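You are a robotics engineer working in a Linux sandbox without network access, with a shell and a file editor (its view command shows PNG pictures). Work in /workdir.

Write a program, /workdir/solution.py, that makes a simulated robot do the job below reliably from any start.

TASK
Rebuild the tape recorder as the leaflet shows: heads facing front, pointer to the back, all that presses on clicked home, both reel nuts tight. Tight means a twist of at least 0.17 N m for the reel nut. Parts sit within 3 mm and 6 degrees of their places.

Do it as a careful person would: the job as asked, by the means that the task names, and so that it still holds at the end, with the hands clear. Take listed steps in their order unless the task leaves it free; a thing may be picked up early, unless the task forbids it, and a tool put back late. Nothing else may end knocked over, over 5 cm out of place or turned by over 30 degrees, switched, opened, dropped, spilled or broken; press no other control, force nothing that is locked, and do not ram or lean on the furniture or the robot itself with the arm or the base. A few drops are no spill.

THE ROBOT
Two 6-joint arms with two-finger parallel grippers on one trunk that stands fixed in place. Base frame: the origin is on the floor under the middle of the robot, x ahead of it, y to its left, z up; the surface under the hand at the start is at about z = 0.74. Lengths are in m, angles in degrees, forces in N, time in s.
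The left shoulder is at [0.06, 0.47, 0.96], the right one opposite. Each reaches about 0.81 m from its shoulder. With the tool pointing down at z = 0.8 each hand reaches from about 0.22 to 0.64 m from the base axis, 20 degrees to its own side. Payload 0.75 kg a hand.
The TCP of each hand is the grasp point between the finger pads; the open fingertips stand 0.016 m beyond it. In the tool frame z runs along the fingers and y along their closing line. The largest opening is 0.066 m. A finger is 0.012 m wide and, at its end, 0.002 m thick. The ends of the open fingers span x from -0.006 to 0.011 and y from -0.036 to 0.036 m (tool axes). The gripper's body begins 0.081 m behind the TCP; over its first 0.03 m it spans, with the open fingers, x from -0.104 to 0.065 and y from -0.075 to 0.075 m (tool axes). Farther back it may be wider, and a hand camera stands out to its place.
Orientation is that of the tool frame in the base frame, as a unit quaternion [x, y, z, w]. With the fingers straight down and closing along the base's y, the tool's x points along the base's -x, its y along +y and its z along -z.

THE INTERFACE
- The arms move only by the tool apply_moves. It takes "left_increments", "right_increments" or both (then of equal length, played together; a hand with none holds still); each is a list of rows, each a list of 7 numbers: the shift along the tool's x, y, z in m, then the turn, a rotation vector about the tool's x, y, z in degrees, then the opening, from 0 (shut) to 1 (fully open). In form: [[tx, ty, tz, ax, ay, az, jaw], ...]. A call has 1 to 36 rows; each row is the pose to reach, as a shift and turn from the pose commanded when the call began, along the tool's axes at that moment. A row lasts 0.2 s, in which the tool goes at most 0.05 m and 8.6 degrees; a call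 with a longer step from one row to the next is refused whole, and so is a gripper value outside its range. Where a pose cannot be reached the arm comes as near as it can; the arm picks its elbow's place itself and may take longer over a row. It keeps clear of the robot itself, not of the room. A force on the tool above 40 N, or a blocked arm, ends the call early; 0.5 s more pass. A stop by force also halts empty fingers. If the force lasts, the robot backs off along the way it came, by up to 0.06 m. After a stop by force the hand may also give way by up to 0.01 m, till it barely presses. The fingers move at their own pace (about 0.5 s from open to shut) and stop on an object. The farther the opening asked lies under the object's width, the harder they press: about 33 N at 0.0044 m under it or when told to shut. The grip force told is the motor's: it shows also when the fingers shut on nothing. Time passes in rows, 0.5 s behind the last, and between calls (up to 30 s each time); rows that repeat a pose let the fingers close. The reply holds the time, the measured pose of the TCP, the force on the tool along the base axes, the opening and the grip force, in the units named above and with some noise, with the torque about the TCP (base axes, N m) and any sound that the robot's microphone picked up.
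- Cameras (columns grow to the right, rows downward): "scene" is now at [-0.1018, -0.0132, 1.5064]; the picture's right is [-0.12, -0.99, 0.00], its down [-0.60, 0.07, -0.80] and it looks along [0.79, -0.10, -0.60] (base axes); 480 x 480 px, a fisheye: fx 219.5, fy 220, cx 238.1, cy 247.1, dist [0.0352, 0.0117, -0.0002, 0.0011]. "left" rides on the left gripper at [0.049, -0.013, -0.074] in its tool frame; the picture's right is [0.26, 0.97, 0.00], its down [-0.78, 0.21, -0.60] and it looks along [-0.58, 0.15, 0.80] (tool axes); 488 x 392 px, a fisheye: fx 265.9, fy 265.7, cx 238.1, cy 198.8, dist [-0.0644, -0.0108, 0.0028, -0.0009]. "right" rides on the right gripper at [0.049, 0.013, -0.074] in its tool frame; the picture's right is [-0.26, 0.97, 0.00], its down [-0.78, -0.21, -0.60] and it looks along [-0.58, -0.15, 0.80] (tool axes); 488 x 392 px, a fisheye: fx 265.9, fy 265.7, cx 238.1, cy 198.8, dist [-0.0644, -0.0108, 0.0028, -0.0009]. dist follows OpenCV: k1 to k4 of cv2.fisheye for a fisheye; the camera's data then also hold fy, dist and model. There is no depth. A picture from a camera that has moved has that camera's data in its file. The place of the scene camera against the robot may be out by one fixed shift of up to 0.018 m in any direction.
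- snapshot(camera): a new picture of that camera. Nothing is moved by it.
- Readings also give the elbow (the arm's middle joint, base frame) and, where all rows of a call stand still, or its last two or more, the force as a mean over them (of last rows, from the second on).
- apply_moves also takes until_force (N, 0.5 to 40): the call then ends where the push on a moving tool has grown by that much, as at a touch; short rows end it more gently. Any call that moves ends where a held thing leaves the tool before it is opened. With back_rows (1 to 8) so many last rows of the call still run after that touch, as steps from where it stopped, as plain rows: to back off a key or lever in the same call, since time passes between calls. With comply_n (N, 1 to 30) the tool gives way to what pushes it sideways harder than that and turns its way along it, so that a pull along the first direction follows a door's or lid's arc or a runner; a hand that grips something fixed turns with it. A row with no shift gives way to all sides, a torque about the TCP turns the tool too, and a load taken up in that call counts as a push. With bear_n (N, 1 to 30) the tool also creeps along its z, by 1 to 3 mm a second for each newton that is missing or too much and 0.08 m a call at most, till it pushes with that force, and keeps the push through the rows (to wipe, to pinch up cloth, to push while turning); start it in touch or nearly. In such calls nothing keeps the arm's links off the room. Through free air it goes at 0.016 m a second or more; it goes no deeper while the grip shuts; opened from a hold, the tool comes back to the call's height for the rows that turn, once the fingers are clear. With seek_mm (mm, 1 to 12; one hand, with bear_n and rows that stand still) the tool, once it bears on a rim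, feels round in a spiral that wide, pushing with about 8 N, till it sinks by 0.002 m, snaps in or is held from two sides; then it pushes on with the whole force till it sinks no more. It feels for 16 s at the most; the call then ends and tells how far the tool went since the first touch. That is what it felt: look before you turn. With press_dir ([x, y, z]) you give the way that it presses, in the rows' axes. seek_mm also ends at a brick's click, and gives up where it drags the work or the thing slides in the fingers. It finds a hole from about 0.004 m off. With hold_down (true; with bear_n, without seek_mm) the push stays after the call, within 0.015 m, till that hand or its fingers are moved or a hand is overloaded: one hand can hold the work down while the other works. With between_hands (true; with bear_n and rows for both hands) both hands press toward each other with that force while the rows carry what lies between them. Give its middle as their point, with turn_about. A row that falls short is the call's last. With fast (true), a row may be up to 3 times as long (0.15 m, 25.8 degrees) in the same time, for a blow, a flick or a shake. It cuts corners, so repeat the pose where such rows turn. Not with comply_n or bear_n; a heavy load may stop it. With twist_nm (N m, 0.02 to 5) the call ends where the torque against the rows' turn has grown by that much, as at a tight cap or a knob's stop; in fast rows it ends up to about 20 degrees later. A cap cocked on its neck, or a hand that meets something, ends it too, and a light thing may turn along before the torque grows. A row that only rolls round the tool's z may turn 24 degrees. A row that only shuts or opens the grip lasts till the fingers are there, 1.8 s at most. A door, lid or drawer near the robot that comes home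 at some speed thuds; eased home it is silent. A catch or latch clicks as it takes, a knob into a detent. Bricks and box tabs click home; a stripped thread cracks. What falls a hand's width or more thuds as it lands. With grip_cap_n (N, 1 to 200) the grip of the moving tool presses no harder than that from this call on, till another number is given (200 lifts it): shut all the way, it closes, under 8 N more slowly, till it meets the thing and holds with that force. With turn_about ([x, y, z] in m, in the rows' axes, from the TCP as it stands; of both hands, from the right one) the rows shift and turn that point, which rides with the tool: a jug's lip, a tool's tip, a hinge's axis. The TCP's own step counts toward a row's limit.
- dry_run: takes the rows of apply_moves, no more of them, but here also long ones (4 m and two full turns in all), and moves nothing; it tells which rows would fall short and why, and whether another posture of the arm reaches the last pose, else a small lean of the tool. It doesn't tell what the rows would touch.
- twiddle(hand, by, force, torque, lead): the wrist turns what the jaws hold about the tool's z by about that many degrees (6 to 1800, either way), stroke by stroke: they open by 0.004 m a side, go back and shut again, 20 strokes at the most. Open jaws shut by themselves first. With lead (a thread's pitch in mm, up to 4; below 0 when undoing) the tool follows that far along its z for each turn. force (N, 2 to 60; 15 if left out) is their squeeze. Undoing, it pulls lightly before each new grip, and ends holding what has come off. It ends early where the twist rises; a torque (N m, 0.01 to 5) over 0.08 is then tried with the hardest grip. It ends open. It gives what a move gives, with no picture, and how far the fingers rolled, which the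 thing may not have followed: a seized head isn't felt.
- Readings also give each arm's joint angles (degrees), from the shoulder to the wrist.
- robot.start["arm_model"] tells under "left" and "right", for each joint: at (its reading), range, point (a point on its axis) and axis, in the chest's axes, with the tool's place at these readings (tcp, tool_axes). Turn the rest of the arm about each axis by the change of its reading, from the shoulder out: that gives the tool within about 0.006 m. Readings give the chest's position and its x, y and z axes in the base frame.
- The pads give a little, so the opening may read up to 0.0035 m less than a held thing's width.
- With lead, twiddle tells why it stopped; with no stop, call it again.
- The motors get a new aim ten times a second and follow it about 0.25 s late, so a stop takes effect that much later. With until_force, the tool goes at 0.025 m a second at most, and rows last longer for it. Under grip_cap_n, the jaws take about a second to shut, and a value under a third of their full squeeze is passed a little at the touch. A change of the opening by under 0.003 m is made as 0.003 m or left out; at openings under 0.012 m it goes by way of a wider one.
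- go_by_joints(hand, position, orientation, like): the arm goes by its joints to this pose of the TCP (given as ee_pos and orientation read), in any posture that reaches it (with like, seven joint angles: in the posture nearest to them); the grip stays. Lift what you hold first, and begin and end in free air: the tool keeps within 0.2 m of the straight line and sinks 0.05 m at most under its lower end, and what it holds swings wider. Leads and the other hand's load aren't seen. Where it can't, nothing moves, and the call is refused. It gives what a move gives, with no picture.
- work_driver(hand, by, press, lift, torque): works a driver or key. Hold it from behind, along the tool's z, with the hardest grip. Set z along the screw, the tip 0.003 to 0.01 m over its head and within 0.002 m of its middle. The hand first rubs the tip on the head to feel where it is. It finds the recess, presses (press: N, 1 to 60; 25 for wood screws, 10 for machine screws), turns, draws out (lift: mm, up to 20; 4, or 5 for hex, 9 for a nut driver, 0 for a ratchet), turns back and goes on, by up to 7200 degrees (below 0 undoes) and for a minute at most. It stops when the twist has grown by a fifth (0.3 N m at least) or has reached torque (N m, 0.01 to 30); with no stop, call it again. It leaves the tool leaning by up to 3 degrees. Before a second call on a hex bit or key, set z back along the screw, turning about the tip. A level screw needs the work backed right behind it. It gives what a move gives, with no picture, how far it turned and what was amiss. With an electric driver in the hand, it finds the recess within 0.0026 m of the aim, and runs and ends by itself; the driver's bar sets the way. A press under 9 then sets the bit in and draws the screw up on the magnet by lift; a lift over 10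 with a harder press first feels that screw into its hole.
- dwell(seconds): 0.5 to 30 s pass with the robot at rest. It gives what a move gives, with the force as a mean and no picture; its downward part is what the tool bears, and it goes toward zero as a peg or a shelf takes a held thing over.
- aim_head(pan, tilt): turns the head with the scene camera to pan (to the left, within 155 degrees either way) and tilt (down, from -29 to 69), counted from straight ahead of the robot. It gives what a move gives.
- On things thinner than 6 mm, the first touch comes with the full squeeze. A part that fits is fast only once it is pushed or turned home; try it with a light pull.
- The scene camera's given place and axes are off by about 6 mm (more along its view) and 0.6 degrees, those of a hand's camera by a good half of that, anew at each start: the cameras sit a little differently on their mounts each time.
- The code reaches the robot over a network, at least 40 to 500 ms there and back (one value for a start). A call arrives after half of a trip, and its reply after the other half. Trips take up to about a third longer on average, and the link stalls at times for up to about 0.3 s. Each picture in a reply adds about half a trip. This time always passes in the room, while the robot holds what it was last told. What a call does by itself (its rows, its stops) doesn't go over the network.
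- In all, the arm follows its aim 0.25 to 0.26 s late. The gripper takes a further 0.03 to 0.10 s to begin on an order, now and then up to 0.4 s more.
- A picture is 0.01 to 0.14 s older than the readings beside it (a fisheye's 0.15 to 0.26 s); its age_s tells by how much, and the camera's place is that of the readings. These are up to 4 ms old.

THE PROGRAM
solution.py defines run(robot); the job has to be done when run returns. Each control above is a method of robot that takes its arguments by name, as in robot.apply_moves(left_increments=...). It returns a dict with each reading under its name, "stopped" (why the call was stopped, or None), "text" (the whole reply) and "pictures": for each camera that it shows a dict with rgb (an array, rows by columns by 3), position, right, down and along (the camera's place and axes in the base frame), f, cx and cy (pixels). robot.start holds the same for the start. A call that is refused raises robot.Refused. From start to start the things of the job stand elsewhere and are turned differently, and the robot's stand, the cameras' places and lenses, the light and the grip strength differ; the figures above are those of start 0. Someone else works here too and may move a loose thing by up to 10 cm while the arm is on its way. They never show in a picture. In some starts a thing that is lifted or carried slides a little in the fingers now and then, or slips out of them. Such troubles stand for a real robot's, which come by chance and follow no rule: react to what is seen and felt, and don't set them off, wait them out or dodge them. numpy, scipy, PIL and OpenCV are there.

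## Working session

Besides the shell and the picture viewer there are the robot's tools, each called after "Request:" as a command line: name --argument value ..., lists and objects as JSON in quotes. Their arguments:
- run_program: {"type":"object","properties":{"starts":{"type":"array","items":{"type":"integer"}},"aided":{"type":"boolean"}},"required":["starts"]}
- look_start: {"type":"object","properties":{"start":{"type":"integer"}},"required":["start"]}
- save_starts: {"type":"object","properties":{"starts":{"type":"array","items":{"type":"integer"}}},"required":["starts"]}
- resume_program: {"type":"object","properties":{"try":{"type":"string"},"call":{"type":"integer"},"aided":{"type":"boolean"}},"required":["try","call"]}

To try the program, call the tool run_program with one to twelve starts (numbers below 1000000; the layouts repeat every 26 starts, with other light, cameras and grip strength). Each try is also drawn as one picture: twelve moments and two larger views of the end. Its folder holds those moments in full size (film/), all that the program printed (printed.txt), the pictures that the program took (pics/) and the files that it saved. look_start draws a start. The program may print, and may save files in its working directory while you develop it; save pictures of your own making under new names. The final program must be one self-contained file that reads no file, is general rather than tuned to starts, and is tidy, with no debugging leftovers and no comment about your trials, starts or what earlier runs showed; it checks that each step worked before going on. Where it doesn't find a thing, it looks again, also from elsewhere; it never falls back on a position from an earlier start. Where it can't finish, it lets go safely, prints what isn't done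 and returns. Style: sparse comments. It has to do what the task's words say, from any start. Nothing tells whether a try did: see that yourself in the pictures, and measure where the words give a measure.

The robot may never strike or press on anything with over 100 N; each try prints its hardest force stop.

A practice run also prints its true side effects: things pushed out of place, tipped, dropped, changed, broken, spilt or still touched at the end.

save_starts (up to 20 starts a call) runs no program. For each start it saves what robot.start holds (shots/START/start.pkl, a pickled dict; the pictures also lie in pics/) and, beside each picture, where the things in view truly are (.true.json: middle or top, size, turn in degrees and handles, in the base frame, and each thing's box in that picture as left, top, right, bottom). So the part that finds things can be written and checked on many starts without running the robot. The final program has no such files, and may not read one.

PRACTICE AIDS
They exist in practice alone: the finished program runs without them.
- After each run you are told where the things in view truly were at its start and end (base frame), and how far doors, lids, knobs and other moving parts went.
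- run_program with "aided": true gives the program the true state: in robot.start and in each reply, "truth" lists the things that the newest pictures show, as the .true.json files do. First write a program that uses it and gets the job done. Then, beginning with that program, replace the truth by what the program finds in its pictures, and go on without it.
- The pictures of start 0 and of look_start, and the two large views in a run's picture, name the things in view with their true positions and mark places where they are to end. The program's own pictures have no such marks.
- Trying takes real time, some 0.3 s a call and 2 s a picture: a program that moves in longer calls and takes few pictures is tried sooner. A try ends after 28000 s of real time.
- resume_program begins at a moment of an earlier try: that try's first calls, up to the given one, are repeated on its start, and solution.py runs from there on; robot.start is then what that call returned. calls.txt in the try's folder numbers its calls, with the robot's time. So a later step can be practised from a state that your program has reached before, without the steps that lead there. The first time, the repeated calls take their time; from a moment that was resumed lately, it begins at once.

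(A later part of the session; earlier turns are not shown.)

```bash
cd /workdir && cat src/detect.py
```

```text
# ---------------------------------------------------------------- finding the parts

def tones(rgb):
    r, g, b = np.moveaxis(np.log(rgb + 10), -1, 0)
    return np.stack([(r + g + b) / 3, r - g, b - (r + g) / 2], -1).astype(np.float32)


# A coat is a paint on a level, a sloping or an upright face.
TONES = (tones(PAINTS[:, None, :3]) - np.outer([0, 0.35, 0.68], X)).reshape(-1, 3).astype(np.float32)
SPREADS = (PAINTS[:, None, [3, 4, 4]] + np.outer([0, 0.4, 1], [0.06, 0.07, 0.04])).reshape(-1, 3).astype(np.float32)
GROUND = (3 * TEAL, 3 * STONE, 3 * CREAM)
STRANGE = 0.5


def coats(eye, rays, placed):
    depth, steep, paint, owner = (a.reshape(rays.shape[:2]) for a in cast(eye, rays.reshape(-1, 3), placed))
    return depth, 3 * paint + np.digitize(steep, (0.2, 0.65)), owner


def surprise(miss, spread):
    return np.minimum(0.5 * ((miss / spread) ** 2).sum(-1) + np.log(spread).sum(-1), STRANGE)


def smooth_ground(tone, inside):
    """The tone of a plain surface without what lies on it."""
    small, inside = tone[::3, ::3], inside[::3, ::3]
    guess = np.median(small[inside], 0) + 0 * small
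    for width, spread in ((16, (0.3, 0.07, 0.07)), (8, (0.22, 0.06, 0.05)), (4, (0.15, 0.05, 0.04)), (3, (0.1, 0.04, 0.03))):
        w = (inside * np.exp(-(((small - guess) / spread) ** 2).sum(-1) ** 2 / 8)).astype(np.float32)
        total = cv2.GaussianBlur(w, (0, 0), width)[..., None]
        guess = (cv2.GaussianBlur(small * w[..., None], (0, 0), width) + 0.02 * guess) / (total + 0.02)
    return cv2.resize(guess.astype(np.float32), None, fx=3, fy=3)[:tone.shape[0], :tone.shape[1]]


def square(n):
    return np.ones((n, n), np.uint8)


class Sight:
    """A located view, compared pixel by pixel with the bare bench."""

    def __init__(self, view, others):
        self.view, self.eye = view, view.T[:3, 3]
        h, w = view.image.shape[:2]
        uv = np.stack(np.meshgrid(np.arange(w), np.arange(h)), -1)
        rays = view.rays(uv).astype(np.float32)
        depth, coat, owner = coats(self.eye, rays, [(BENCH, np.eye(4))] + others + view.carried())
        self.depth, self.drop = depth.astype(np.float32), (depth * rays[..., 2]).astype(np.float16)
        self.known = cv2.erode(((owner == 0) & view.inside(uv, 4)).astype(np.uint8), square(5)) > 0
        self.tone = tones(view.image)
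        self.glare = np.clip((view.image.max(-1, keepdims=True) - 232) / 16, 0, 1).astype(np.float16)
        plain = self.known & np.isin(coat, GROUND)
        self.tone -= np.median((self.tone - TONES[coat])[plain], 0) if plain.any() else 0
        mean, spread = TONES[coat], SPREADS[coat]
        grain = ndimage.gaussian_gradient_magnitude(self.tone[..., 0], 0.8)
        rough = np.zeros((h, w), np.float32)
        for k in GROUND:
            inside = self.known & (coat == k)
            if inside[::3, ::3].sum() > 30:
                mean[inside], spread[inside] = smooth_ground(self.tone, inside)[inside], (0.08, 0.035, 0.03)
                core = cv2.erode(inside.astype(np.uint8), square(9)) > 0
                rough[core] = np.clip(grain[core] / (0.008 + 1.2 * np.median(grain[inside])) - 1.5, 0, 4)
        share = cv2.GaussianBlur(plain[::3, ::3].astype(np.float32), (0, 0), 4) + 0.01
        light = cv2.GaussianBlur((plain * (mean - TONES[coat])[..., 0])[::3, ::3], (0, 0), 4) / share
        light = 0.8 * cv2.resize(light, None, fx=3, fy=3)[:h, :w]
        self.tone[..., 0] -= light
        mean[..., 0] -= light * plain
        rim = cv2.dilate((coat // 3 == WOOD).astype(np.uint8), square(7)) | cv2.morphologyEx(
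            (coat == 3 * TEAL).astype(np.uint8), cv2.MORPH_GRADIENT, square(5)) & cv2.dilate((coat == 3 * STONE).astype(np.uint8), square(5))
        spread = cv2.dilate(spread, square(3))
        miss = np.minimum(self.tone - cv2.erode(mean, square(5)), 0) + np.maximum(self.tone - cv2.dilate(mean, square(5)), 0)
        miss[..., 0] *= np.where(miss[..., 0] < 0, np.clip(spread[..., 0] / 0.3, 0.55, 1), 1)
        self.bare = np.minimum(surprise(miss, spread) + rough, STRANGE)
        self.bare[rim > 0] = np.minimum(self.bare, surprise(self.tone - TONES[3 * WOOD + 1], SPREADS[3 * WOOD + 1]))[rim > 0]
        self.odd = self.known & (np.isin(coat, GROUND) | (coat // 3 == WHITE)) & (self.bare > np.where(plain, -4, -1))

    def window(self, p, radius):
        """The rows and columns round a point."""
        u, v = self.view.project(p)
        r = 1.15 * radius / np.linalg.norm(p - self.eye) * self.view.f[0] + 1
        return np.s_[max(0, int(v - r)):max(0, int(v + r + 2)), max(0, int(u - r)):max(0, int(u + r + 2))]

    def rays(self, window):
        rows, columns = (np.arange(n)[s] for n, s in zip(self.depth.shape, window))
        return self.view.rays(np.stack(np.meshgrid(columns, rows), -1))

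    def coat(self, kind, T, window, hidden=True):
        """The coat that a part would show at each pixel, below 0 where none."""
        depth, coat, _ = coats(self.eye, self.rays(window), [(SHAPES[kind], T)])
        return np.where(depth < self.depth[window] + 0.002, coat, -1) if hidden else coat

    def gain(self, coat, window, light=0.0, trust=1.0):
        """How much better than the bare bench these coats explain each pixel."""
        miss = (self.tone[window] - TONES[coat] - X * light) * (1 - self.glare[window] * np.float32([0.3, 0.7, 0.7]))
        g = self.bare[window] - surprise(miss, SPREADS[coat] * [trust, 1, 1])
        return np.where(self.known[window] & (coat >= 0), np.maximum(g, -5), 0).astype(np.float32)

    def worth(self, kind, T):
        """The evidence for a part, summed over its square millimetres."""
        middle = apply(T, MIDDLES[kind])
        window = self.window(middle, RADII[kind])
        coat = self.coat(kind, T, window)
        if not (coat >= 0).any():
            return 0.0
        light = np.clip(np.median((self.tone[window] - TONES[coat])[coat >= 0, 0]), -0.45, 0.45)
        return self.gain(coat, window, light, 0.8).sum() * self.pixel(middle) ** 2

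    def pixel(self, p):
        return np.linalg.norm(p - self.eye) / self.view.f[0] / MM

    def shows(self, p, radius=0.008):
        """The share of the surroundings of a point that is in plain sight."""
        if not self.view.inside(self.view.project(p), 6):
            return 0.0
        window = self.window(p, radius)
        return float((self.known[window] & (self.depth[window] > np.linalg.norm(p - self.eye) - 0.03)).mean())

    def explain(self, kind, T):
        """Leave out the pixels of a part that has been found."""
        if self.view.inside(self.view.project(apply(T, MIDDLES[kind])), -60):
            window = self.window(apply(T, MIDDLES[kind]), RADII[kind] + 0.008)
            if self.odd[window].size:
                shown = (coats(self.eye, self.rays(window), [(BULKS[kind], T)])[2] >= 0).astype(np.uint8)
                self.known[window] &= shown == 0
                self.odd[window] &= cv2.dilate(shown, square(9)) == 0

    def seeds(self):
        """The middles and areas (mm2) of the patches that nothing explains."""
        odd = self.odd.astype(np.uint8)
        odd = cv2.morphologyEx(cv2.morphologyEx(odd, cv2.MORPH_CLOSE, square(5)), cv2.MORPH_OPEN, square(5))
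        _, labels, stats, middles = cv2.connectedComponentsWithStats(odd)
        found = []
        for k in range(1, len(stats)):
            ray = self.view.rays(middles[k])
            level = self.eye[2] + float(np.median(self.drop[(labels == k) & (self.depth < 2)]))
            p = self.eye + ray * (level + 0.006 - self.eye[2]) / ray[2]
            found.append((p, stats[k, 4] * self.pixel(p) ** 2))
        return found


FLOOR = Relief([(BENCH, np.eye(4))])
HEADS, REELS = ('black head', 'red head', 'blue head'), ('red reel', 'silver reel')
SYMMETRIC = ('pinch roller', 'guide roller')
SPINS = {'knob': (12, 360), 'cover': (12, 180), **dict.fromkeys(HEADS, (12, 360)), **dict.fromkeys(REELS, (4, 120))}


def floor_near(p, radius):
    """The heights of the bench round a point."""
    return FLOOR.height(p + np.vstack([ring(0, 0, r, 0, 12) for r in (0, radius / 2, radius)]), 0)


def outward(p):
    """The heading down from the mat's edge that is nearest to a point, and the distance to that edge."""
    d = np.array([MAT[0] - p[0] / MM, p[0] / MM - MAT[1], MAT[2] - p[1] / MM, p[1] / MM - MAT[3]])
    return (np.pi, 0, -np.pi / 2, np.pi / 2)[d.argmax()], d.max() * MM


def rests(kind, p, level):
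    """The ways in which a part may rest near p, each with the play of its tilt in degrees."""
    n, span = SPINS.get(kind, (1, 0))
    spins = [about_z(span * DEG * i / n) for i in range(n)]
    heading, distance = outward(p)
    # A roller looks alike from both ends; one that has toppled off the mat points away from it.
    headings = [about_z(heading + a * DEG) for a in (range(-75, 90, 30) if kind in SYMMETRIC else range(0, 360, 30))]
    if 0 < level < 20:
        return [(R, 5 if kind in HEADS else 0.5) for R in spins] if kind in HEADS + REELS else []
    if kind in HEADS:
        sides = [turn(X * a * np.pi / 2) for a in (1, -1, 2)] + [about_y(a * np.pi / 2) for a in (1, -1)]
        return [(H @ R, 1) for H in headings for R in sides]
    found = [(R, 0.5) for R in spins]
    if kind in ('cap', 'knob', 'nut', 'platform'):
        found.append((about_y(np.pi), 0.5))
    if RADII[kind] < 0.02:
        found += [(H @ about_y(np.pi / 2), 3) for H in headings]
    if level < 0 and distance < RADII[kind]:
        tilts = (28, 40) if RADII[kind] < 0.02 else (14, 22) if kind == 'platform' else (8, 15)
        found += [(turn(about_z(heading)[:, 1] * a * DEG) @ R, 8) for a in tilts for R in spins[::2]]
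    return found


def resting(kind, R, level, eye, ray):
    """The pose on a level that has the part's middle on the ray."""
    low = 0 if kind in HEADS and R[2, 2] > 0.9 else (POINTS[kind] @ R[2]).min()
    if kind == 'knob' and abs(R[2, 2]) < 0.1:
        low += 0.0024
    middle = R @ MIDDLES[kind]
    return pose(eye + ray * (level * MM - low + middle[2] - eye[2]) / ray[2] - middle, R)


def guesses(sight, seed, kind):
    """Poses of a part near the seed, best first, with their worth and their play."""
    ray, found = unit(seed - sight.eye), []
    for level in (TABLE, 0, RACK, DECK):
        p = sight.eye + ray * (level * MM + 0.006 - sight.eye[2]) / ray[2]
        if np.abs(floor_near(p, 0.016) / MM - level).min() > 1:
            continue
        inner, outer = sight.window(p, RADII[kind] + 0.002), sight.window(p, 1.7 * RADII[kind] + 0.004)
        if sight.odd[outer].sum() * sight.pixel(p) ** 2 < 0.15 * (RADII[kind] / MM) ** 2:
            continue
        corner = np.array([outer[1].start - inner[1].start, outer[0].start - inner[0].start])
        gains = {}
        for R, play in rests(kind, p, level):
            coat, total = sight.coat(kind, resting(kind, R, level, sight.eye, ray), inner, False), 0
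            for k in np.unique(coat[coat >= 0]):
                if k not in gains:
                    gains[k] = sight.gain(k, outer)
                total = total + cv2.matchTemplate(gains[k], (coat == k).astype(np.float32), cv2.TM_CCORR)
            if gains and np.ndim(total):
                _, worth, _, shift = cv2.minMaxLoc(total)
                T = resting(kind, R, level, sight.eye, sight.view.rays(sight.view.project(p) + corner + shift))
                if np.abs(floor_near(apply(T, MIDDLES[kind]), 0.004 + (play > 4) * RADII[kind]) / MM - level).min() < 1:
                    found.append((worth * sight.pixel(p) ** 2, T, play))
    return sorted(found, key=lambda g: -g[0])


def fit_part(views, kind, T, stiffness, others, reach=7, keen=False, home=None):
    """The pose that lays a part's edges on the pictures, and those edges."""
    centred = pose(MIDDLES[kind])
    home, T = (T if home is None else home) @ centred, T @ centred
    while True:
        edges = [Edges(v, [(SHAPES[kind], T @ inv(centred))], others + v.carried(), reach, 2.0, keen) for v in views]
        d, _ = best_nudge(edges, T[:3, 3], stiffness, gap(T, home), reach * np.array([0.5, 0.35, 0.25]))
        for e in edges:
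            e.offset = e.offset - (e.slopes(T[:3, 3]) @ d)[:, None]
        T = nudged(T, d)
        if reach <= 3:
            return T @ inv(centred), edges
        reach = max(3, int(reach * 0.65))


DRAWS = np.random.default_rng(0).normal(size=(4000, 6)) * np.linspace(0, 3, 4000)[:, None]


def track(view, kind, T, stiffness, others):
    """The pose of a part that is thought to be near T, and the share of its edges that the view bears out."""
    middle, reach = pose(MIDDLES[kind]), 22
    edges = Edges(view, [(SHAPES[kind], T)], others + view.carried(), reach, 2.0, True)
    if edges.weight.sum() < 5:
        return T, 0.0
    nudges = DRAWS @ np.linalg.cholesky(np.linalg.inv(stiffness)).T
    near = np.pad(ndimage.grey_dilation(edges.strength, structure=[[-0.75, -0.2, 0, -0.2, -0.75]]), ((0, 0), (1, 1)))
    moved = np.clip(nudges @ edges.slopes((T @ middle)[:3, 3]).T + reach + 1.5, 0, 2 * reach + 2).astype(int)
    shares = near[np.arange(len(near)), moved] @ edges.weight / edges.weight.sum()
    unlikely = 0.06 * np.log1p((DRAWS ** 2).sum(1) / 6)
    fits = []
    for _ in range(3):
        k = (shares - unlikely).argmax()
        shares[np.abs(moved - moved[k]).mean(1) < 2] = 0
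        guess = nudged(T @ middle, nudges[k]) @ inv(middle)
        found, (e,) = fit_part([view], kind, guess, stiffness, others, 4, True, T)
        d = gap(T @ middle, found @ middle)
        share = e.support() / max(e.weight.sum(), 8)
        fits.append((share - 0.06 * np.log1p(d @ stiffness @ d / 6), found, share))
    return max(fits, key=lambda f: f[0])[1:]


def weigh(sights, kind, T, play):
    """Fit a guess to all the sights; gives its evidence and its pose."""
    stiffness = spring((3, 3, 0.2 + 0.2 * play), (play, play, 10))
    views, guess = [s.view for s in sights], T
    if RADII[kind] > 0.04:
        T, _ = fit_part(views, kind, T, stiffness / 4, [(BENCH, np.eye(4))], 18)
    T, edges = fit_part(views, kind, T, stiffness, [(BENCH, np.eye(4))])
    lines = [(e.support(0.8) - 0.45 * e.weight.sum()) * 3 * s.pixel(T[:3, 3]) for e, s in zip(edges, sights)]
    evidence = np.mean([s.worth(kind, T) for s in sights]) + LINE_WORTH * np.mean(lines)
    middle, R = apply(T, MIDDLES[kind]), T[:3, :3]
    if play < 4:
        R, middle[2] = turn(np.cross(R @ guess[2, :3], Z)) @ R, apply(guess, MIDDLES[kind])[2]
    elif play > 6:
        R = turn(np.cross(R[:, 2], Z)) @ R if R[2, 2] > 0.997 else R
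        under = (POINTS[kind] - MIDDLES[kind]) * np.linspace([0, 0, 1], 1, 12)[:, None] @ R.T + middle
        middle[2] += (FLOOR.height(under, 0).clip(max=0) - under[..., 2]).max()
    STAT[evidence] = [(e.support(0.8), e.weight.sum(), s.worth(kind, T), s.pixel(T[:3, 3])) for e, s in zip(edges, sights)]  #D
    return evidence, pose(middle - R @ MIDDLES[kind], R)


LINE_WORTH = 15
STAT = {}  #D


def identify(sights, seed, kinds):
    """For each kind that may lie at the seed, its best poses with their evidence."""
    rough = {kind: guesses(sights[0], seed, kind) for kind in kinds}
    top = max([g[0][0] for g in rough.values() if g], default=0)
    found = []
    for kind, options in rough.items():
        tried = []
        for worth, T, play in options:
            if worth < max(0.7 * top - 500, 0.8 * options[0][0] - 200, -200) or len(tried) > 5:
                break
            if kind in HEADS + REELS + ('cover',) or sum(angle(T[:3, 2], a) < 0.2 for a in tried) < 1 + (kind == 'knob'):
                tried.append(T[:3, 2])
                found.append((*weigh(sights, kind, T, play), kind))
    return sorted(found, key=lambda f: -f[0])


def best_sights(sights, p, n=3):
    """The sights that show a point best, from different directions."""
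    merit = np.array([s.shows(p) ** 2 / s.pixel(p) ** 2 for s in sights])
    rays, chosen = unit(p - np.array([s.eye for s in sights])), []
    while len(chosen) < n and merit.max() > (0.3 if chosen else 0.1):
        chosen.append(sights[merit.argmax()])
        merit = merit * (1 - np.exp(-((rays - rays[merit.argmax()]) ** 2).sum(1) / 0.05))
    return chosen


class Part:
    """A loose thing: what it may be, and what it is taken for."""

    def __init__(self, options):
        self.options, self.inspected = options, False
        self.evidence, self.T, self.kind = options[0]

    @property
    def tilt(self):
        return angle(self.T[:3, 2], Z)

    @property
    def lead(self):
        """By what share its evidence beats that of any other kind or way of lying."""
        def differs(T, kind):
            alike = np.diag(self.T[:3, :3].T @ T[:3, :3])
            return kind != self.kind or (abs(alike[2]) if kind in SYMMETRIC else alike[2]) < 0.93 or (kind in HEADS and alike[0] < 0.9)
        return 1 - max([w for w, T, kind in self.options if differs(T, kind)], default=0) / self.evidence

    @property
    def middle(self):
        return apply(self.T, MIDDLES[self.kind])

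    @property
    def placed(self):
        return SHAPES[self.kind], self.T

    @property
    def level(self):
        return np.abs(self.T[2, :3]).max() > 0.9995

    def put(self, T):
        self.T, self.options = T, [(self.evidence, T, self.kind)]


def overlap(a, b):
    """Whether the middle of one part lies within the other."""
    def within(part, p):
        p = apply(inv(part.T), p)
        return any((s.normals[:-2] @ p < s.offsets[:-2] + 0.004).all() and abs(p[2] - s.middle[2]) < 0.02 for s in BULKS[part.kind])
    return within(a, b.middle) or within(b, a.middle)


def examine(sights, p, kinds):
    """Identify what lies at p, and again from its middle if that is elsewhere."""
    options, seeds = [], []
    while sights and len(seeds) < 3 and all(np.linalg.norm(p - seed) > 0.005 for seed in seeds):
        seeds.append(p)
        options = sorted(options + identify(sights, p, kinds), key=lambda o: -o[0])
        p = Part(options).middle if options and options[0][0] > 0 else p
    return [o for o in options if overlap(Part(options), Part([o]))]


def find_parts(sights, kinds, known=(), hints=()):
    """All parts of these kinds that the sights show beside the known ones; the hints are tried first."""
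    for sight in sights:
        for part in known:
            sight.explain(part.kind, part.T)
    found, tried, hints, seeds = [], [], list(hints), None
    while True:
        if not hints and seeds is None:
            seeds = sorted(((area ** 0.3 / s.pixel(p) * s.shows(p), *p) for s in sights for p, area in s.seeds()
                            if area > 45 and s.pixel(p) < 1.4 and p[0] < 0.26), reverse=True)
        fresh = hints or [np.array(p) for merit, *p in seeds if merit > 1 and all(np.linalg.norm(p - q) > 0.012 for q in tried)]
        if not fresh:
            return found
        p = fresh.pop(0)
        options = examine(best_sights(sights, p), p, kinds)
        if options and options[0][0] > 250 and not any(overlap(Part(options), other) for other in [*known, *found]):
            found.append(Part(options))
            seeds = None
            for s in sights:
                s.explain(found[-1].kind, found[-1].T)
        else:
            tried.append(p)


def sort_out(parts, wanted):
    """Share the wanted kinds out among the parts; gives those that got one."""
    worth = np.array([[max([w for w, _, k in part.options if k == kind], default=0) / part.options[0][0] ** 0.5
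                       for kind in wanted] for part in parts]).reshape(len(parts), len(wanted))
    chosen = []
    for i, j in zip(*optimize.linear_sum_assignment(-np.maximum(worth, 0))):
        if worth[i, j] > 5:
            parts[i].evidence, parts[i].T, parts[i].kind = next(o for o in parts[i].options if o[2] == wanted[j])
            chosen.append(parts[i])
    return chosen


def find_leaflet(views):
    """The pose of the leaflet, by its bright border against what lies behind."""
    t = np.linspace(0.03, 0.97, 32)[:, None]
    rim = np.vstack([a + (b - a) * t for a, b in zip(SHEET, np.roll(SHEET, -1, 0))])
    inward = np.repeat(unit(np.roll(SHEET, -2, 0) - np.roll(SHEET, -1, 0)), len(t), 0)
    maps = []
    for view in views:
        h, w = view.image.shape[:2]
        uv = np.stack(np.meshgrid(np.arange(0, w, 4), np.arange(0, h, 4)), -1)
        depth, _, owner = coats(view.T[:3, 3], view.rays(uv), [(BENCH[:2], np.eye(4))] + view.carried())
        hidden = cv2.resize(cv2.dilate((owner >= 0).astype(np.uint8), square(3)), (w, h)) > 0
        maps.append(np.where(hidden, np.nan, cv2.GaussianBlur(tones(view.image)[..., 0], (0, 0), 1)))
    best = np.array([0.24, 0, 0])
    for span, n, width in (((0.08, 0.08, 0.32), (17, 17, 17), 0.008), ((0.01, 0.01, 0.04), (9, 9, 9), 0.004)):
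        grid = np.stack(np.meshgrid(*[np.linspace(-s, s, k) for s, k in zip(span, n)]), -1).reshape(-1, 3) + best
        frames = np.array([pose([x, y, TABLE * MM], about_z(a)) for x, y, a in grid])
        points = np.stack([rim + inward * width, rim - inward * width]) @ np.swapaxes(frames[:, None, :3, :3], -1, -2)
        score = 0
        for view, light in zip(views, maps):
            uv = view.project(points + frames[:, None, None, :3, 3])
            seen = view.inside(uv)
            u, v = np.moveaxis((uv * seen[..., None]).round().astype(int), -1, 0)
            value = np.where(seen, light[v, u], np.nan)
            score = score + np.nansum(np.clip(value[:, 0] - value[:, 1], -0.15, 0.2), 1)
        best = grid[score.argmax()]
    return frames[score.argmax()]
```

```bash
cd /workdir && cat src/solids.py src/locate.py src/plan.py
```

```text
# ---------------------------------------------------------------- shapes

# The colour of a level face, then how far its brightness and its tint vary with the light.
PAINTS = np.array([
    (24, 21, 16, 0.55, 0.2), (80, 71, 63, 0.3, 0.035), (135, 118, 92, 0.35, 0.07), (232, 221, 184, 0.18, 0.07),
    (212, 205, 186, 0.28, 0.06), (100, 141, 131, 0.25, 0.06), (187, 171, 151, 0.25, 0.04), (240, 185, 120, 0.4, 0.1),
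    (190, 68, 54, 0.38, 0.24), (100, 122, 178, 0.3, 0.11), (128, 77, 52, 0.4, 0.2), (190, 185, 168, 0.45, 0.08),
    (135, 110, 55, 0.45, 0.19)])
BLACK, DARK, GREY, CREAM, WHITE, TEAL, STONE, WOOD, RED, BLUE, TAPE, STEEL, BRASS = range(len(PAINTS))


class Solid:
    """A convex solid between two rings of points, given in mm."""

    def __init__(self, low, high, paint, top=None, trust=1.0):
        low, high = np.asarray(low, float) * MM, np.asarray(high, float) * MM
        n = len(low)
        i, j = np.arange(n), np.roll(np.arange(n), -1)
        self.points = np.vstack([low, high])
        self.middle = self.points.mean(0)
        self.radius = np.linalg.norm(self.points - self.middle, axis=1).max()
        normals = unit(np.vstack([np.cross(high[j] - low, high - low[j]) * 1e6,
                                  np.cross(low, low[j]).sum(0) * 1e6, np.cross(high, high[j]).sum(0) * 1e6]))
        centres = np.vstack([(low + low[j] + high + high[j]) / 4, low.mean(0), high.mean(0)])
        self.normals = normals * np.sign(((centres - self.middle) * normals).sum(1))[:, None]
        self.offsets = (self.normals * centres).sum(1)
        self.ends = np.vstack([np.c_[i, j], np.c_[i, j] + n, np.c_[j, j + n]])
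        self.faces = np.vstack([np.c_[i, i * 0 + n], np.c_[i, i * 0 + n + 1], np.c_[i, j]])
        self.sharp = (self.normals[self.faces[:, 0]] * self.normals[self.faces[:, 1]]).sum(1) < 0.85
        self.paints, self.trust = np.array([paint] * (n + 1) + [paint if top is None else top]), trust


def ring(x, y, r, z, n, phase=0.0):
    a = phase + np.arange(n) * 2 * np.pi / n
    return np.c_[x + r * np.cos(a), y + r * np.sin(a), np.full(n, z)]


def round_bar(x, y, r, z0, z1, paint, r1=None, n=None, **kw):
    n = n or (16 if r < 5 else 24 if r < 15 else 48)
    k = 1 + (np.pi / n) ** 2 / 3
    return Solid(ring(x, y, r * k, z0, n), ring(x, y, (r1 or r) * k, z1, n), paint, **kw)


def prism(outline, z0, z1, paint, **kw):
    return Solid([(*p, z0) for p in outline], [(*p, z1) for p in outline], paint, **kw)


def box(x0, x1, y0, y1, z0, z1, paint, **kw):
    return prism([(x0, y0), (x1, y0), (x1, y1), (x0, y1)], z0, z1, paint, **kw)


def cast(origin, rays, placed):
    """Depth, steepness, paint and owner (index into placed, -1 for none) of what each ray meets first."""
    if len(rays) > 25000:
        return tuple(map(np.concatenate, zip(*[cast(origin, half, placed) for half in np.array_split(rays, 2)])))
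    depth, owner = np.full(len(rays), np.inf), np.full(len(rays), -1)
    steep, paint = np.zeros(len(rays)), np.full(len(rays), -1)
    for k, (solids, T) in enumerate(placed):
        o, d = (origin - T[:3, 3]) @ T[:3, :3], rays @ T[:3, :3]
        for s in solids:
            m = s.middle - o
            far = m @ m - s.radius ** 2
            near = np.flatnonzero(d @ m > np.sqrt(far)) if far > 0 else np.arange(len(d))
            if not len(near):
                continue
            rate = d[near] @ s.normals.T
            rate[np.abs(rate) < 1e-9] = 1e-9
            t = (s.offsets - s.normals @ o) / rate
            entry = np.where(rate < 0, t, -np.inf)
            face, t0 = entry.argmax(1), entry.max(1)
            hit = (t0 > 0) & (t0 < np.where(rate > 0, t, np.inf).min(1)) & (t0 < depth[near])
            near, face = near[hit], face[hit]
            depth[near], owner[near], paint[near] = t0[hit], k, s.paints[face]
            steep[near] = np.minimum(1 - s.normals[face] @ T[2, :3], 1.2)
    return depth, steep, paint, owner


# ---------------------------------------------------------------- pictures

class View:
    """One fisheye picture and the pose T of its camera (x right, y down, z along)."""

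    def __init__(self, picture):
        self.image = cv2.GaussianBlur(picture['rgb'].astype(np.float32), (0, 0), 0.5)
        self.f = np.array([picture['f'], picture['fy']])
        self.c = np.array([picture['cx'], picture['cy']])
        self.k = np.r_[np.asarray(picture['dist'])[::-1], 1.0]
        u, _, vt = np.linalg.svd(np.c_[picture['right'], picture['down'], picture['along']])
        self.T = pose(picture['position'], u @ vt)
        self.riders = []

    def project(self, points, T=None):
        T = self.T if T is None else T
        p = (points - T[:3, 3]) @ T[:3, :3]
        r = np.hypot(p[..., 0], p[..., 1]) + 1e-12
        t = np.arctan2(r, p[..., 2])
        d = np.where(t < 1.4, t * np.polyval(self.k, t * t), t * 5)
        return p[..., :2] * (d / r)[..., None] * self.f + self.c

    def rays(self, uv):
        m = (np.asarray(uv, float) - self.c) / self.f
        d = np.linalg.norm(m, axis=-1) + 1e-12
        table = np.linspace(0, 1.4, 700)
        t = np.interp(d, table * np.polyval(self.k, table ** 2), table)
        return np.concatenate([m * (np.sin(t) / d)[..., None], np.cos(t)[..., None]], -1) @ self.T[:3, :3].T

    def inside(self, uv, margin=3):
        h, w = self.image.shape[:2]
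        u, v = uv[..., 0], uv[..., 1]
        return ((u > margin) & (u < w - 1 - margin) & (v > margin) & (v < h - 1 - margin)
                & (np.linalg.norm(uv - self.c, axis=-1) < self.f[0] - margin))

    def sample(self, uv):
        flat = np.asarray(uv, np.float32).reshape(-1, uv.shape[-2], 2)
        out = cv2.remap(self.image, flat[..., 0], flat[..., 1], cv2.INTER_LINEAR, borderMode=cv2.BORDER_REPLICATE)
        return out.reshape(*uv.shape[:-1], 3)

    def carried(self):
        """What rides with the camera, placed in the world."""
        return [(solids, self.T @ T) for solids, T in self.riders]


class Edges:
    """Points on the edges that some solids should show in a view, and the picture's edges near them."""

    def __init__(self, view, sought, others, reach, spacing=3.0, keen=False):
        self.view, self.keen = view, keen
        eye = view.T[:3, 3]
        a, b, trust, source = [], [], [], []
        for k, (solids, T) in enumerate(sought):
            o = (eye - T[:3, 3]) @ T[:3, :3]
            for j, s in enumerate(solids):
                front = (s.normals @ o > s.offsets)[s.faces]
                shown = np.flatnonzero(((front[:, 0] != front[:, 1]) | (front[:, 0] & s.sharp)) & (s.trust > 0))
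                ends = apply(T, s.points)[s.ends[shown]]
                a.append(ends[:, 0]), b.append(ends[:, 1]), trust.append(np.full(len(shown), s.trust))
                source.append(np.c_[shown * 0 + k, shown * 0 + j, shown])
        a, b, trust, source = (np.concatenate(v) for v in (a, b, trust, source))
        along = unit(b - a)
        nearest = a + along * np.clip(((eye - a) * along).sum(1), 0, np.linalg.norm(b - a, axis=1))[:, None]
        pixels = np.linalg.norm(b - a, axis=1) / np.linalg.norm(nearest - eye, axis=1) * view.f[0]
        count = np.clip(np.ceil(pixels / spacing), 1, 400).astype(int)
        e = np.repeat(np.arange(len(a)), count)
        part = (np.arange(len(e)) - np.repeat(np.cumsum(count) - count, count) + 0.5) / count[e]
        points = a[e] + (b - a)[e] * part[:, None]
        uv = view.project(points)
        step = (view.project(points + along[e] * 1e-4) - uv) * 1e4 * (np.linalg.norm(b - a, axis=1) / count)[e, None]
        keep = view.inside(uv)
        e, part, points, uv, step = e[keep], part[keep], points[keep], uv[keep], step[keep]
        normal = unit(step[:, ::-1] * [1, -1])
        n = len(uv)
        rays = view.rays(np.vstack([uv, uv - 1.2 * normal, uv + 1.2 * normal]))
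        depth, steep, paint, owner = (a.reshape(3, n) for a in cast(eye, rays, sought + others))
        colour, depth = PAINTS[paint, :3] * np.exp(-0.7 * steep[..., None]), np.minimum(depth, 9)
        distance = np.linalg.norm(points - eye, axis=1)
        change = colour[2] - colour[1]
        vague = ((paint[1:] >= STEEL) | (owner[1:] < 0)).any(0)
        hidden = (depth[0] < distance - 0.0012) | ((owner[1:] >= len(sought)) & (depth[1:] < distance - 0.01)).any(0)
        flush = np.abs(depth[1] - depth[2]) < 0.004
        contrast = np.linalg.norm(change, axis=1)
        vague |= keen & (contrast < 12)
        keep = ~hidden & ((contrast > 12) | (vague & ~flush))
        self.points, self.uv, self.normal = points[keep], uv[keep], normal[keep]
        self.source, self.part = source[e][keep], part[keep]
        self.weight = (trust[e] * np.minimum(np.linalg.norm(step, axis=1) / 3, 1) * np.where(vague, 0.5, 1))[keep]
        self.change, self.vague = change[keep], vague[keep]
        self.search(reach)

    def search(self, reach):
        if not len(self.uv):
            self.offset = self.strength = np.zeros((0, 1))
            return
        s = np.arange(-reach - 2, reach + 3.0)
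        line = self.uv[:, None] + s[:, None] * self.normal[:, None]
        side = self.normal[:, None, ::-1] * [0.8, -0.8]
        left, middle, right = (self.view.sample(line + side * k * (1.5 if self.keen else 1)) for k in (-1, 0, 1))
        profile = (left + middle + right) / 3
        slope = (profile[:, 2:] - profile[:, :-2]) / 2
        signed, size = (slope * unit(self.change)[:, None]).sum(2), np.linalg.norm(slope, axis=2)
        r = size if self.keen else np.where(self.vague[:, None], size, signed)
        before, peak, after = r[:, :-2], r[:, 1:-1], r[:, 2:]
        found = (peak > before) & (peak >= after) & self.view.inside(line[:, 2:-2], 2)
        self.offset = s[2:-2] + np.clip(0.5 * (after - before) / np.maximum(2 * peak - before - after, 1e-6), -1, 1)
        if self.keen:
            # Shade and glare upset the colours: take any edge that runs the right way.
            clear = np.maximum(peak ** 2 - 0.52 * ((left - right)[:, 2:-2] ** 2).sum(2), 0)
            due = 2.5 + 0.025 * profile[:, 2:-2].mean(2)
            self.strength = found * clear / (clear + due ** 2) * np.where(self.vague[:, None] | (signed[:, 1:-1] > 0), 1, 0.7)
        else:
            due = np.where(self.vague, 20, np.clip(0.2 * np.linalg.norm(self.change, axis=1), 6, 30))
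            self.strength = found * (peak > 2.5) * np.minimum(peak / due[:, None], 1) ** 2

    def pull(self, moved, width):
        """For points moved along their normals: where the nearby picture edges lie, and how much they count."""
        w = self.strength * np.exp(-0.5 * ((self.offset - moved[:, None]) / width) ** 2)
        total = w.sum(1)
        return (w * self.offset).sum(1) / (total + 1e-9), self.weight * total / (total + 0.1)

    def support(self, width=1.0):
        """The weight of the edges that the picture bears out."""
        return float(self.weight @ (self.strength * np.exp(-0.5 * (self.offset / width) ** 2)).max(1, initial=0))

    def slopes(self, pivot):
        """Pixels along the normal for a nudge of the points about the pivot."""
        g = np.stack([((self.view.project(self.points + 1e-5 * d) - self.uv) * self.normal).sum(1) for d in np.eye(3)], 1)
        return np.c_[g, np.cross(self.points - pivot, g)] * 1e5


def best_nudge(edge_sets, pivot, stiffness, home, widths):
    """The nudge about the pivot that lays the edges on the pictures, held toward `home` by `stiffness`."""
    slopes = [e.slopes(pivot) for e in edge_sets]
    d = np.zeros(6)
    for width in widths:
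        H, g = stiffness.copy(), stiffness @ home
        for e, J in zip(edge_sets, slopes):
            aim, w = e.pull(J @ d, width)
            w = w / max(1.0, (width / 2) ** 2)
            H += J.T @ (J * w[:, None])
            g += J.T @ (w * aim)
        d = np.linalg.solve(H, g)
    return d, H


def spring(shift, twist, axes=np.eye(3)):
    """Stiffness for spreads in mm and degrees along the given axes."""
    K = np.zeros((6, 6))
    K[:3, :3] = axes @ np.diag(np.ones(3) / (np.asarray(shift) * MM) ** 2) @ axes.T
    K[3:, 3:] = axes @ np.diag(np.ones(3) / (np.asarray(twist) * DEG) ** 2) @ axes.T
    return K


# ---------------------------------------------------------------- finding the bench

def mat_colour(rgb):
    """From 0 to 1: how much a colour is that of the teal mat."""
    r, g, b = np.moveaxis(rgb + 12, -1, 0)
    return np.clip((np.minimum(g, b * 1.12) / r - 1.12) / 0.2, 0, 1)


def mat_samples(eye, hiders=()):
    """Points in and round the mat, with +1 where the eye should see the mat and -1 where not."""
    x, y = np.meshgrid(np.arange(-0.25, 0.2, 0.012), np.arange(-0.45, 0.45, 0.012))
    points = np.c_[x.ravel(), y.ravel(), np.zeros(x.size)]
    rays = unit(points - eye)
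    on_mat = cast(eye, rays, [(BENCH, np.eye(4))])[2] == TEAL
    free = cast(eye, rays, list(hiders))[3] < 0
    return points[free], np.where(on_mat, 1.0, -1.0)[free]


def mat_agreement(view, teal, points, signs, cameras):
    scores = []
    for T in cameras:
        uv = view.project(points, T)
        seen = view.inside(uv)
        u, v = uv[seen].round().astype(int).T
        scores.append(teal[v, u] @ signs[seen])
    return np.array(scores)


def find_bench(view):
    """The bench frame in the base frame, roughly, from the scene camera."""
    teal = cv2.GaussianBlur(mat_colour(view.image), (0, 0), 1.5) - 0.3
    best = np.array([0.5, 0.0, 0.0])
    for span, n in (((0.2, 0.3, 0.0), (11, 15, 1)), ((0.04, 0.04, 0.3), (5, 5, 9)), ((0.02, 0.02, 0.06), (7, 7, 7))):
        grid = np.stack(np.meshgrid(*[np.linspace(-s, s, k) for s, k in zip(span, n)]), -1).reshape(-1, 3) + best
        frames = [pose([x, y, 0.751], about_z(a)) for x, y, a in np.vstack([best, grid])]
        points, signs = mat_samples((inv(frames[0]) @ view.T)[:3, 3])
        best = grid[mat_agreement(view, teal, points, signs, [inv(F) @ view.T for F in frames[1:]]).argmax()]
    return pose([*best[:2], 0.751], about_z(best[2]))


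def rough_camera(view):
    """Turn a camera that is several degrees off until the mat lies where it should."""
    h, w = view.image.shape[:2]
    uv = np.stack(np.meshgrid(np.arange(0, w, 4), np.arange(0, h, 4)), -1)
    free = cast(view.T[:3, 3], view.rays(uv.reshape(-1, 2)), view.carried())[3].reshape(uv.shape[:2]) < 0
    teal = cv2.GaussianBlur(mat_colour(view.image) - 0.4, (0, 0), 2) * cv2.resize(free.astype(np.float32), (w, h))
    points, signs = mat_samples(view.T[:3, 3])
    for span in (7.5, 2.5):
        steps = np.linspace(-span, span, 7) * DEG
        turns = np.stack(np.meshgrid(steps, steps, steps), -1).reshape(-1, 3)
        cameras = [nudged(view.T, np.r_[0, 0, 0, t]) for t in turns]
        view.T = cameras[mat_agreement(view, teal, points, signs, cameras).argmax()]


def fit_camera(view, guess, spread, known, others, reach):
    """Move the camera until the bench and the known parts lie on the picture. Gives the stiffness and the support."""
    stiffness = np.linalg.inv(spread)
    while True:
        edges = Edges(view, [(BENCH, np.eye(4))] + known, others + view.carried(), reach)
        d, H = best_nudge([edges], view.T[:3, 3], stiffness, -gap(view.T, guess), reach * np.array([0.5, 0.35, 0.25]))
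        edges.offset = edges.offset - (edges.slopes(view.T[:3, 3]) @ d)[:, None]
        view.T = nudged(view.T, -d)
        if reach <= 4:
            return H - stiffness, edges.support() / max(edges.weight.sum(), 20)
        reach = max(4, int(reach * 0.55))


def locate(arm, view, known=(), others=()):
    """Fix the camera's place from the picture and let the arm learn from it."""
    guess, _, spread = arm.expected()
    unsure = np.sqrt(np.trace(spread[3:, 3:])) * view.f[0]
    before = view.T
    for wide in (unsure > 8, True):
        view.T = before
        if wide:
            rough_camera(view)
        reach = 24 if wide else int(np.clip(3 * unsure, 7, 24))
        gained, support = fit_camera(view, guess, spread, list(known), list(others), reach)
        if support > 0.5:
            arm.learn(view.T, gained)
            return support
    view.T = before
    return 0.0


# ---------------------------------------------------------------- room for the hand

PAD = np.array([4.3, 0, 13.5]) * MM
DOWN = np.diag([-1.0, 1, -1])


def facing(heading, lean=0.0):
    """Tool axes: fingers down, leaning forward along the heading, the camera behind them."""
    return about_z(heading) @ about_y(-lean) @ DOWN


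def hull_points(a, b, step):
    """Points on the skin between two rectangles (z, x0, x1, y0, y1), in mm."""
    points = []
    for t in np.linspace(0, 1, int(abs(a[0] - b[0]) / step) + 2):
        z, x0, x1, y0, y1 = np.array(a) + (np.array(b) - a) * t
        x, y = np.meshgrid(np.linspace(x0, x1, int((x1 - x0) / step) + 2), np.linspace(y0, y1, int((y1 - y0) / step) + 2))
        skin = np.ones(x.shape, bool)
        skin[1:-1, 1:-1] = t == 0
        points.append(np.c_[x[skin], y[skin], np.full(skin.sum(), z)])
    return np.vstack(points) * MM


TIP_POINTS = hull_points((16, -0.6, 9.2, 0, 1.7), (0, -6.5, 12.3, 1.6, 8.8), 3.5)
SHANK_POINTS = np.vstack([hull_points((-4, -8, 13, 2, 10.6), (-38, -20.3, 19.7, 5.4, 25.7), 6),
                          hull_points((-40, -21, 28, 6, 27), (-70, -28, 28, 7, 28), 9)])
BODY_POINTS = np.vstack([hull_points((-70, 43, 65, -26, 26), (-92, 43, 65, -26, 26), 9),
                         hull_points((-75, -26, 20, -75, 75), (-102, -26, 20, -75, 75), 12),
                         hull_points((-97, -105, -30, -23, 23), (-135, -105, -30, -23, 23), 12),
                         hull_points((-135, -40, 40, -35, 35), (-230, -40, 40, -35, 35), 24)])


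def both_sides(points, opening):
    points = points + [0, opening / 2, 0]
    return np.vstack([points, points * [1, -1, 1]])


class Relief:
    """The height of all that stands on the table, per millimetre, widened by three margins."""

    corner, size = np.array([-0.42, -0.64]), (800, 1280)

    def __init__(self, placed):
        z = np.full(self.size, TABLE * MM, np.float32)
        for p in sorted((apply(T, s.points) for solids, T in placed for s in solids), key=lambda p: p[:, 2].max()):
            cells = ((p[:, :2] - self.corner) / MM).round().astype(np.int32)[:, ::-1]
            cv2.fillConvexPoly(z, cv2.convexHull(np.ascontiguousarray(cells)), float(p[:, 2].max()))
        self.maps = [cv2.dilate(z, cv2.getStructuringElement(cv2.MORPH_ELLIPSE, (k, k))) for k in (3, 9)]
        self.maps.append(cv2.dilate(z, np.ones((25, 25), np.uint8)))

    def height(self, points, margin):
        i = np.clip(((points[..., :2] - self.corner) / MM + 0.5).astype(int), 0, np.array(self.size) - 1)
        return self.maps[margin][i[..., 0], i[..., 1]]

    def room(self, tools, points, margin):
        """For each tool pose, the least height of these tool points over the relief."""
        if tools.ndim == 3 and len(tools) > 200:
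            return np.concatenate([self.room(half, points, margin) for half in np.array_split(tools, 2)])
        p = points @ np.swapaxes(tools[..., :3, :3], -1, -2) + tools[..., None, :3, 3]
        return (p[..., 2] - self.height(p, margin)).min(-1)


def posture_cost(arm, tools):
    """What it costs the arm to stand at these poses; infinite where it can't, or can't rise from them."""
    q = arm.joints(tools)
    above = tools.copy()
    above[..., 2, 3] += 0.04
    free = np.minimum(q - JOINT_LOW, JOINT_HIGH - q) / DEG
    cost = np.clip(1 - free / [15, 16, 24, 15, 17, 12], 0, 1) ** 2 @ [1, 1.5, 2.2, 1, 1.3, 0.8] + 0.1 * q[..., 3] ** 2 + 0.03 * q[..., 5] ** 2
    return np.where((free > 0).all(-1) & arm.reaches(above, 3 * DEG), cost, np.inf)


def room_cost(relief, tools, opening):
    """What it costs to have the hand at these poses for lack of room; infinite where it would hit something."""
    tips, shanks = both_sides(TIP_POINTS, opening), both_sides(SHANK_POINTS, opening)
    cost = np.where(relief.room(tools, tips, 0) > -0.0003, 0.0, np.inf)
    for points, margin, least, ample, price in (
            (shanks, 0, 0.001, 0.001, 0), (BODY_POINTS, 0, 0.003, 0.016, 0.6), (BODY_POINTS, 1, -1, 0.008, 2.5),
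            (np.vstack([tips, shanks]), 1, -1, 0, 0.6), (BODY_POINTS, 2, -1, 0.008, 0.6)):
        live = np.isfinite(cost)
        room = relief.room(tools[live], points, margin)
        cost[live] += np.where(room < least, np.inf, price * np.clip((ample - room) / 0.008, 0, 1))
    return cost


def paced(path, tools, step):
    """Joint readings at even steps along a path, easing in and out."""
    length = np.maximum(np.linalg.norm(np.diff(tools[:, :3, 3], axis=0), axis=1) / step,
                        np.abs(np.diff(path, axis=0)).max(1) / (6.5 * DEG))
    s = np.r_[0, np.cumsum(length + 1e-6)]
    speed = np.minimum(1, 0.35 * np.minimum(np.arange(1, int(s[-1]) + 5), np.arange(int(s[-1]) + 4, 0, -1)))
    at = np.cumsum(speed) * s[-1] / speed.sum()
    return np.stack([np.interp(at, s, path[:, j]) for j in range(6)], 1)


def route(arm, goal, relief, outline, step, margin=0.014):
    """Joint readings to the goal: straight up, over all that is in the way, and straight down."""
    def rise(T):
        lift = np.clip(margin - relief.room(T, outline, 2), 0, 0.12)
        tools = np.array([shifted(T, Z * h) for h in np.linspace(0, lift, int(lift / 0.005) + 1)])
        return arm.joints(tools[:max(1, np.cumprod(arm.reaches(tools, 8 * DEG)).sum())])
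    up, down = rise(arm.place(arm.q)), rise(nudged(goal, -arm.drift))
    if np.isnan(down).any():
        raise Trouble('the %s hand cannot reach its goal' % arm.name)
    up[0] = arm.q
    n = int(np.abs(down[-1] - up[-1]).max() / DEG) + 2
    cruise = np.linspace(up[-1], down[-1], n)
    way = np.cumsum(np.linalg.norm(np.diff([arm.place(q)[:3, 3] for q in [cruise[0], *cruise]], axis=0), axis=1))
    ramp, lift = 2 * np.maximum(np.abs(way - way[:, None]) - 0.02, 0), np.zeros(n)
    for _ in range(25):
        raised = cruise - np.outer(lift, np.eye(6)[1])
        short = margin - 0.004 - relief.room(np.array([arm.place(q) for q in raised]), outline, 2)
        if short.max() < 0:
            break
        lift = (lift + np.where(short > 0, np.clip(short, 0.008, 0.03), 0) - ramp).max(1)
    path = np.vstack([up, raised, down[::-1]])
    return paced(path, np.array([arm.place(q) for q in path]), step)
```

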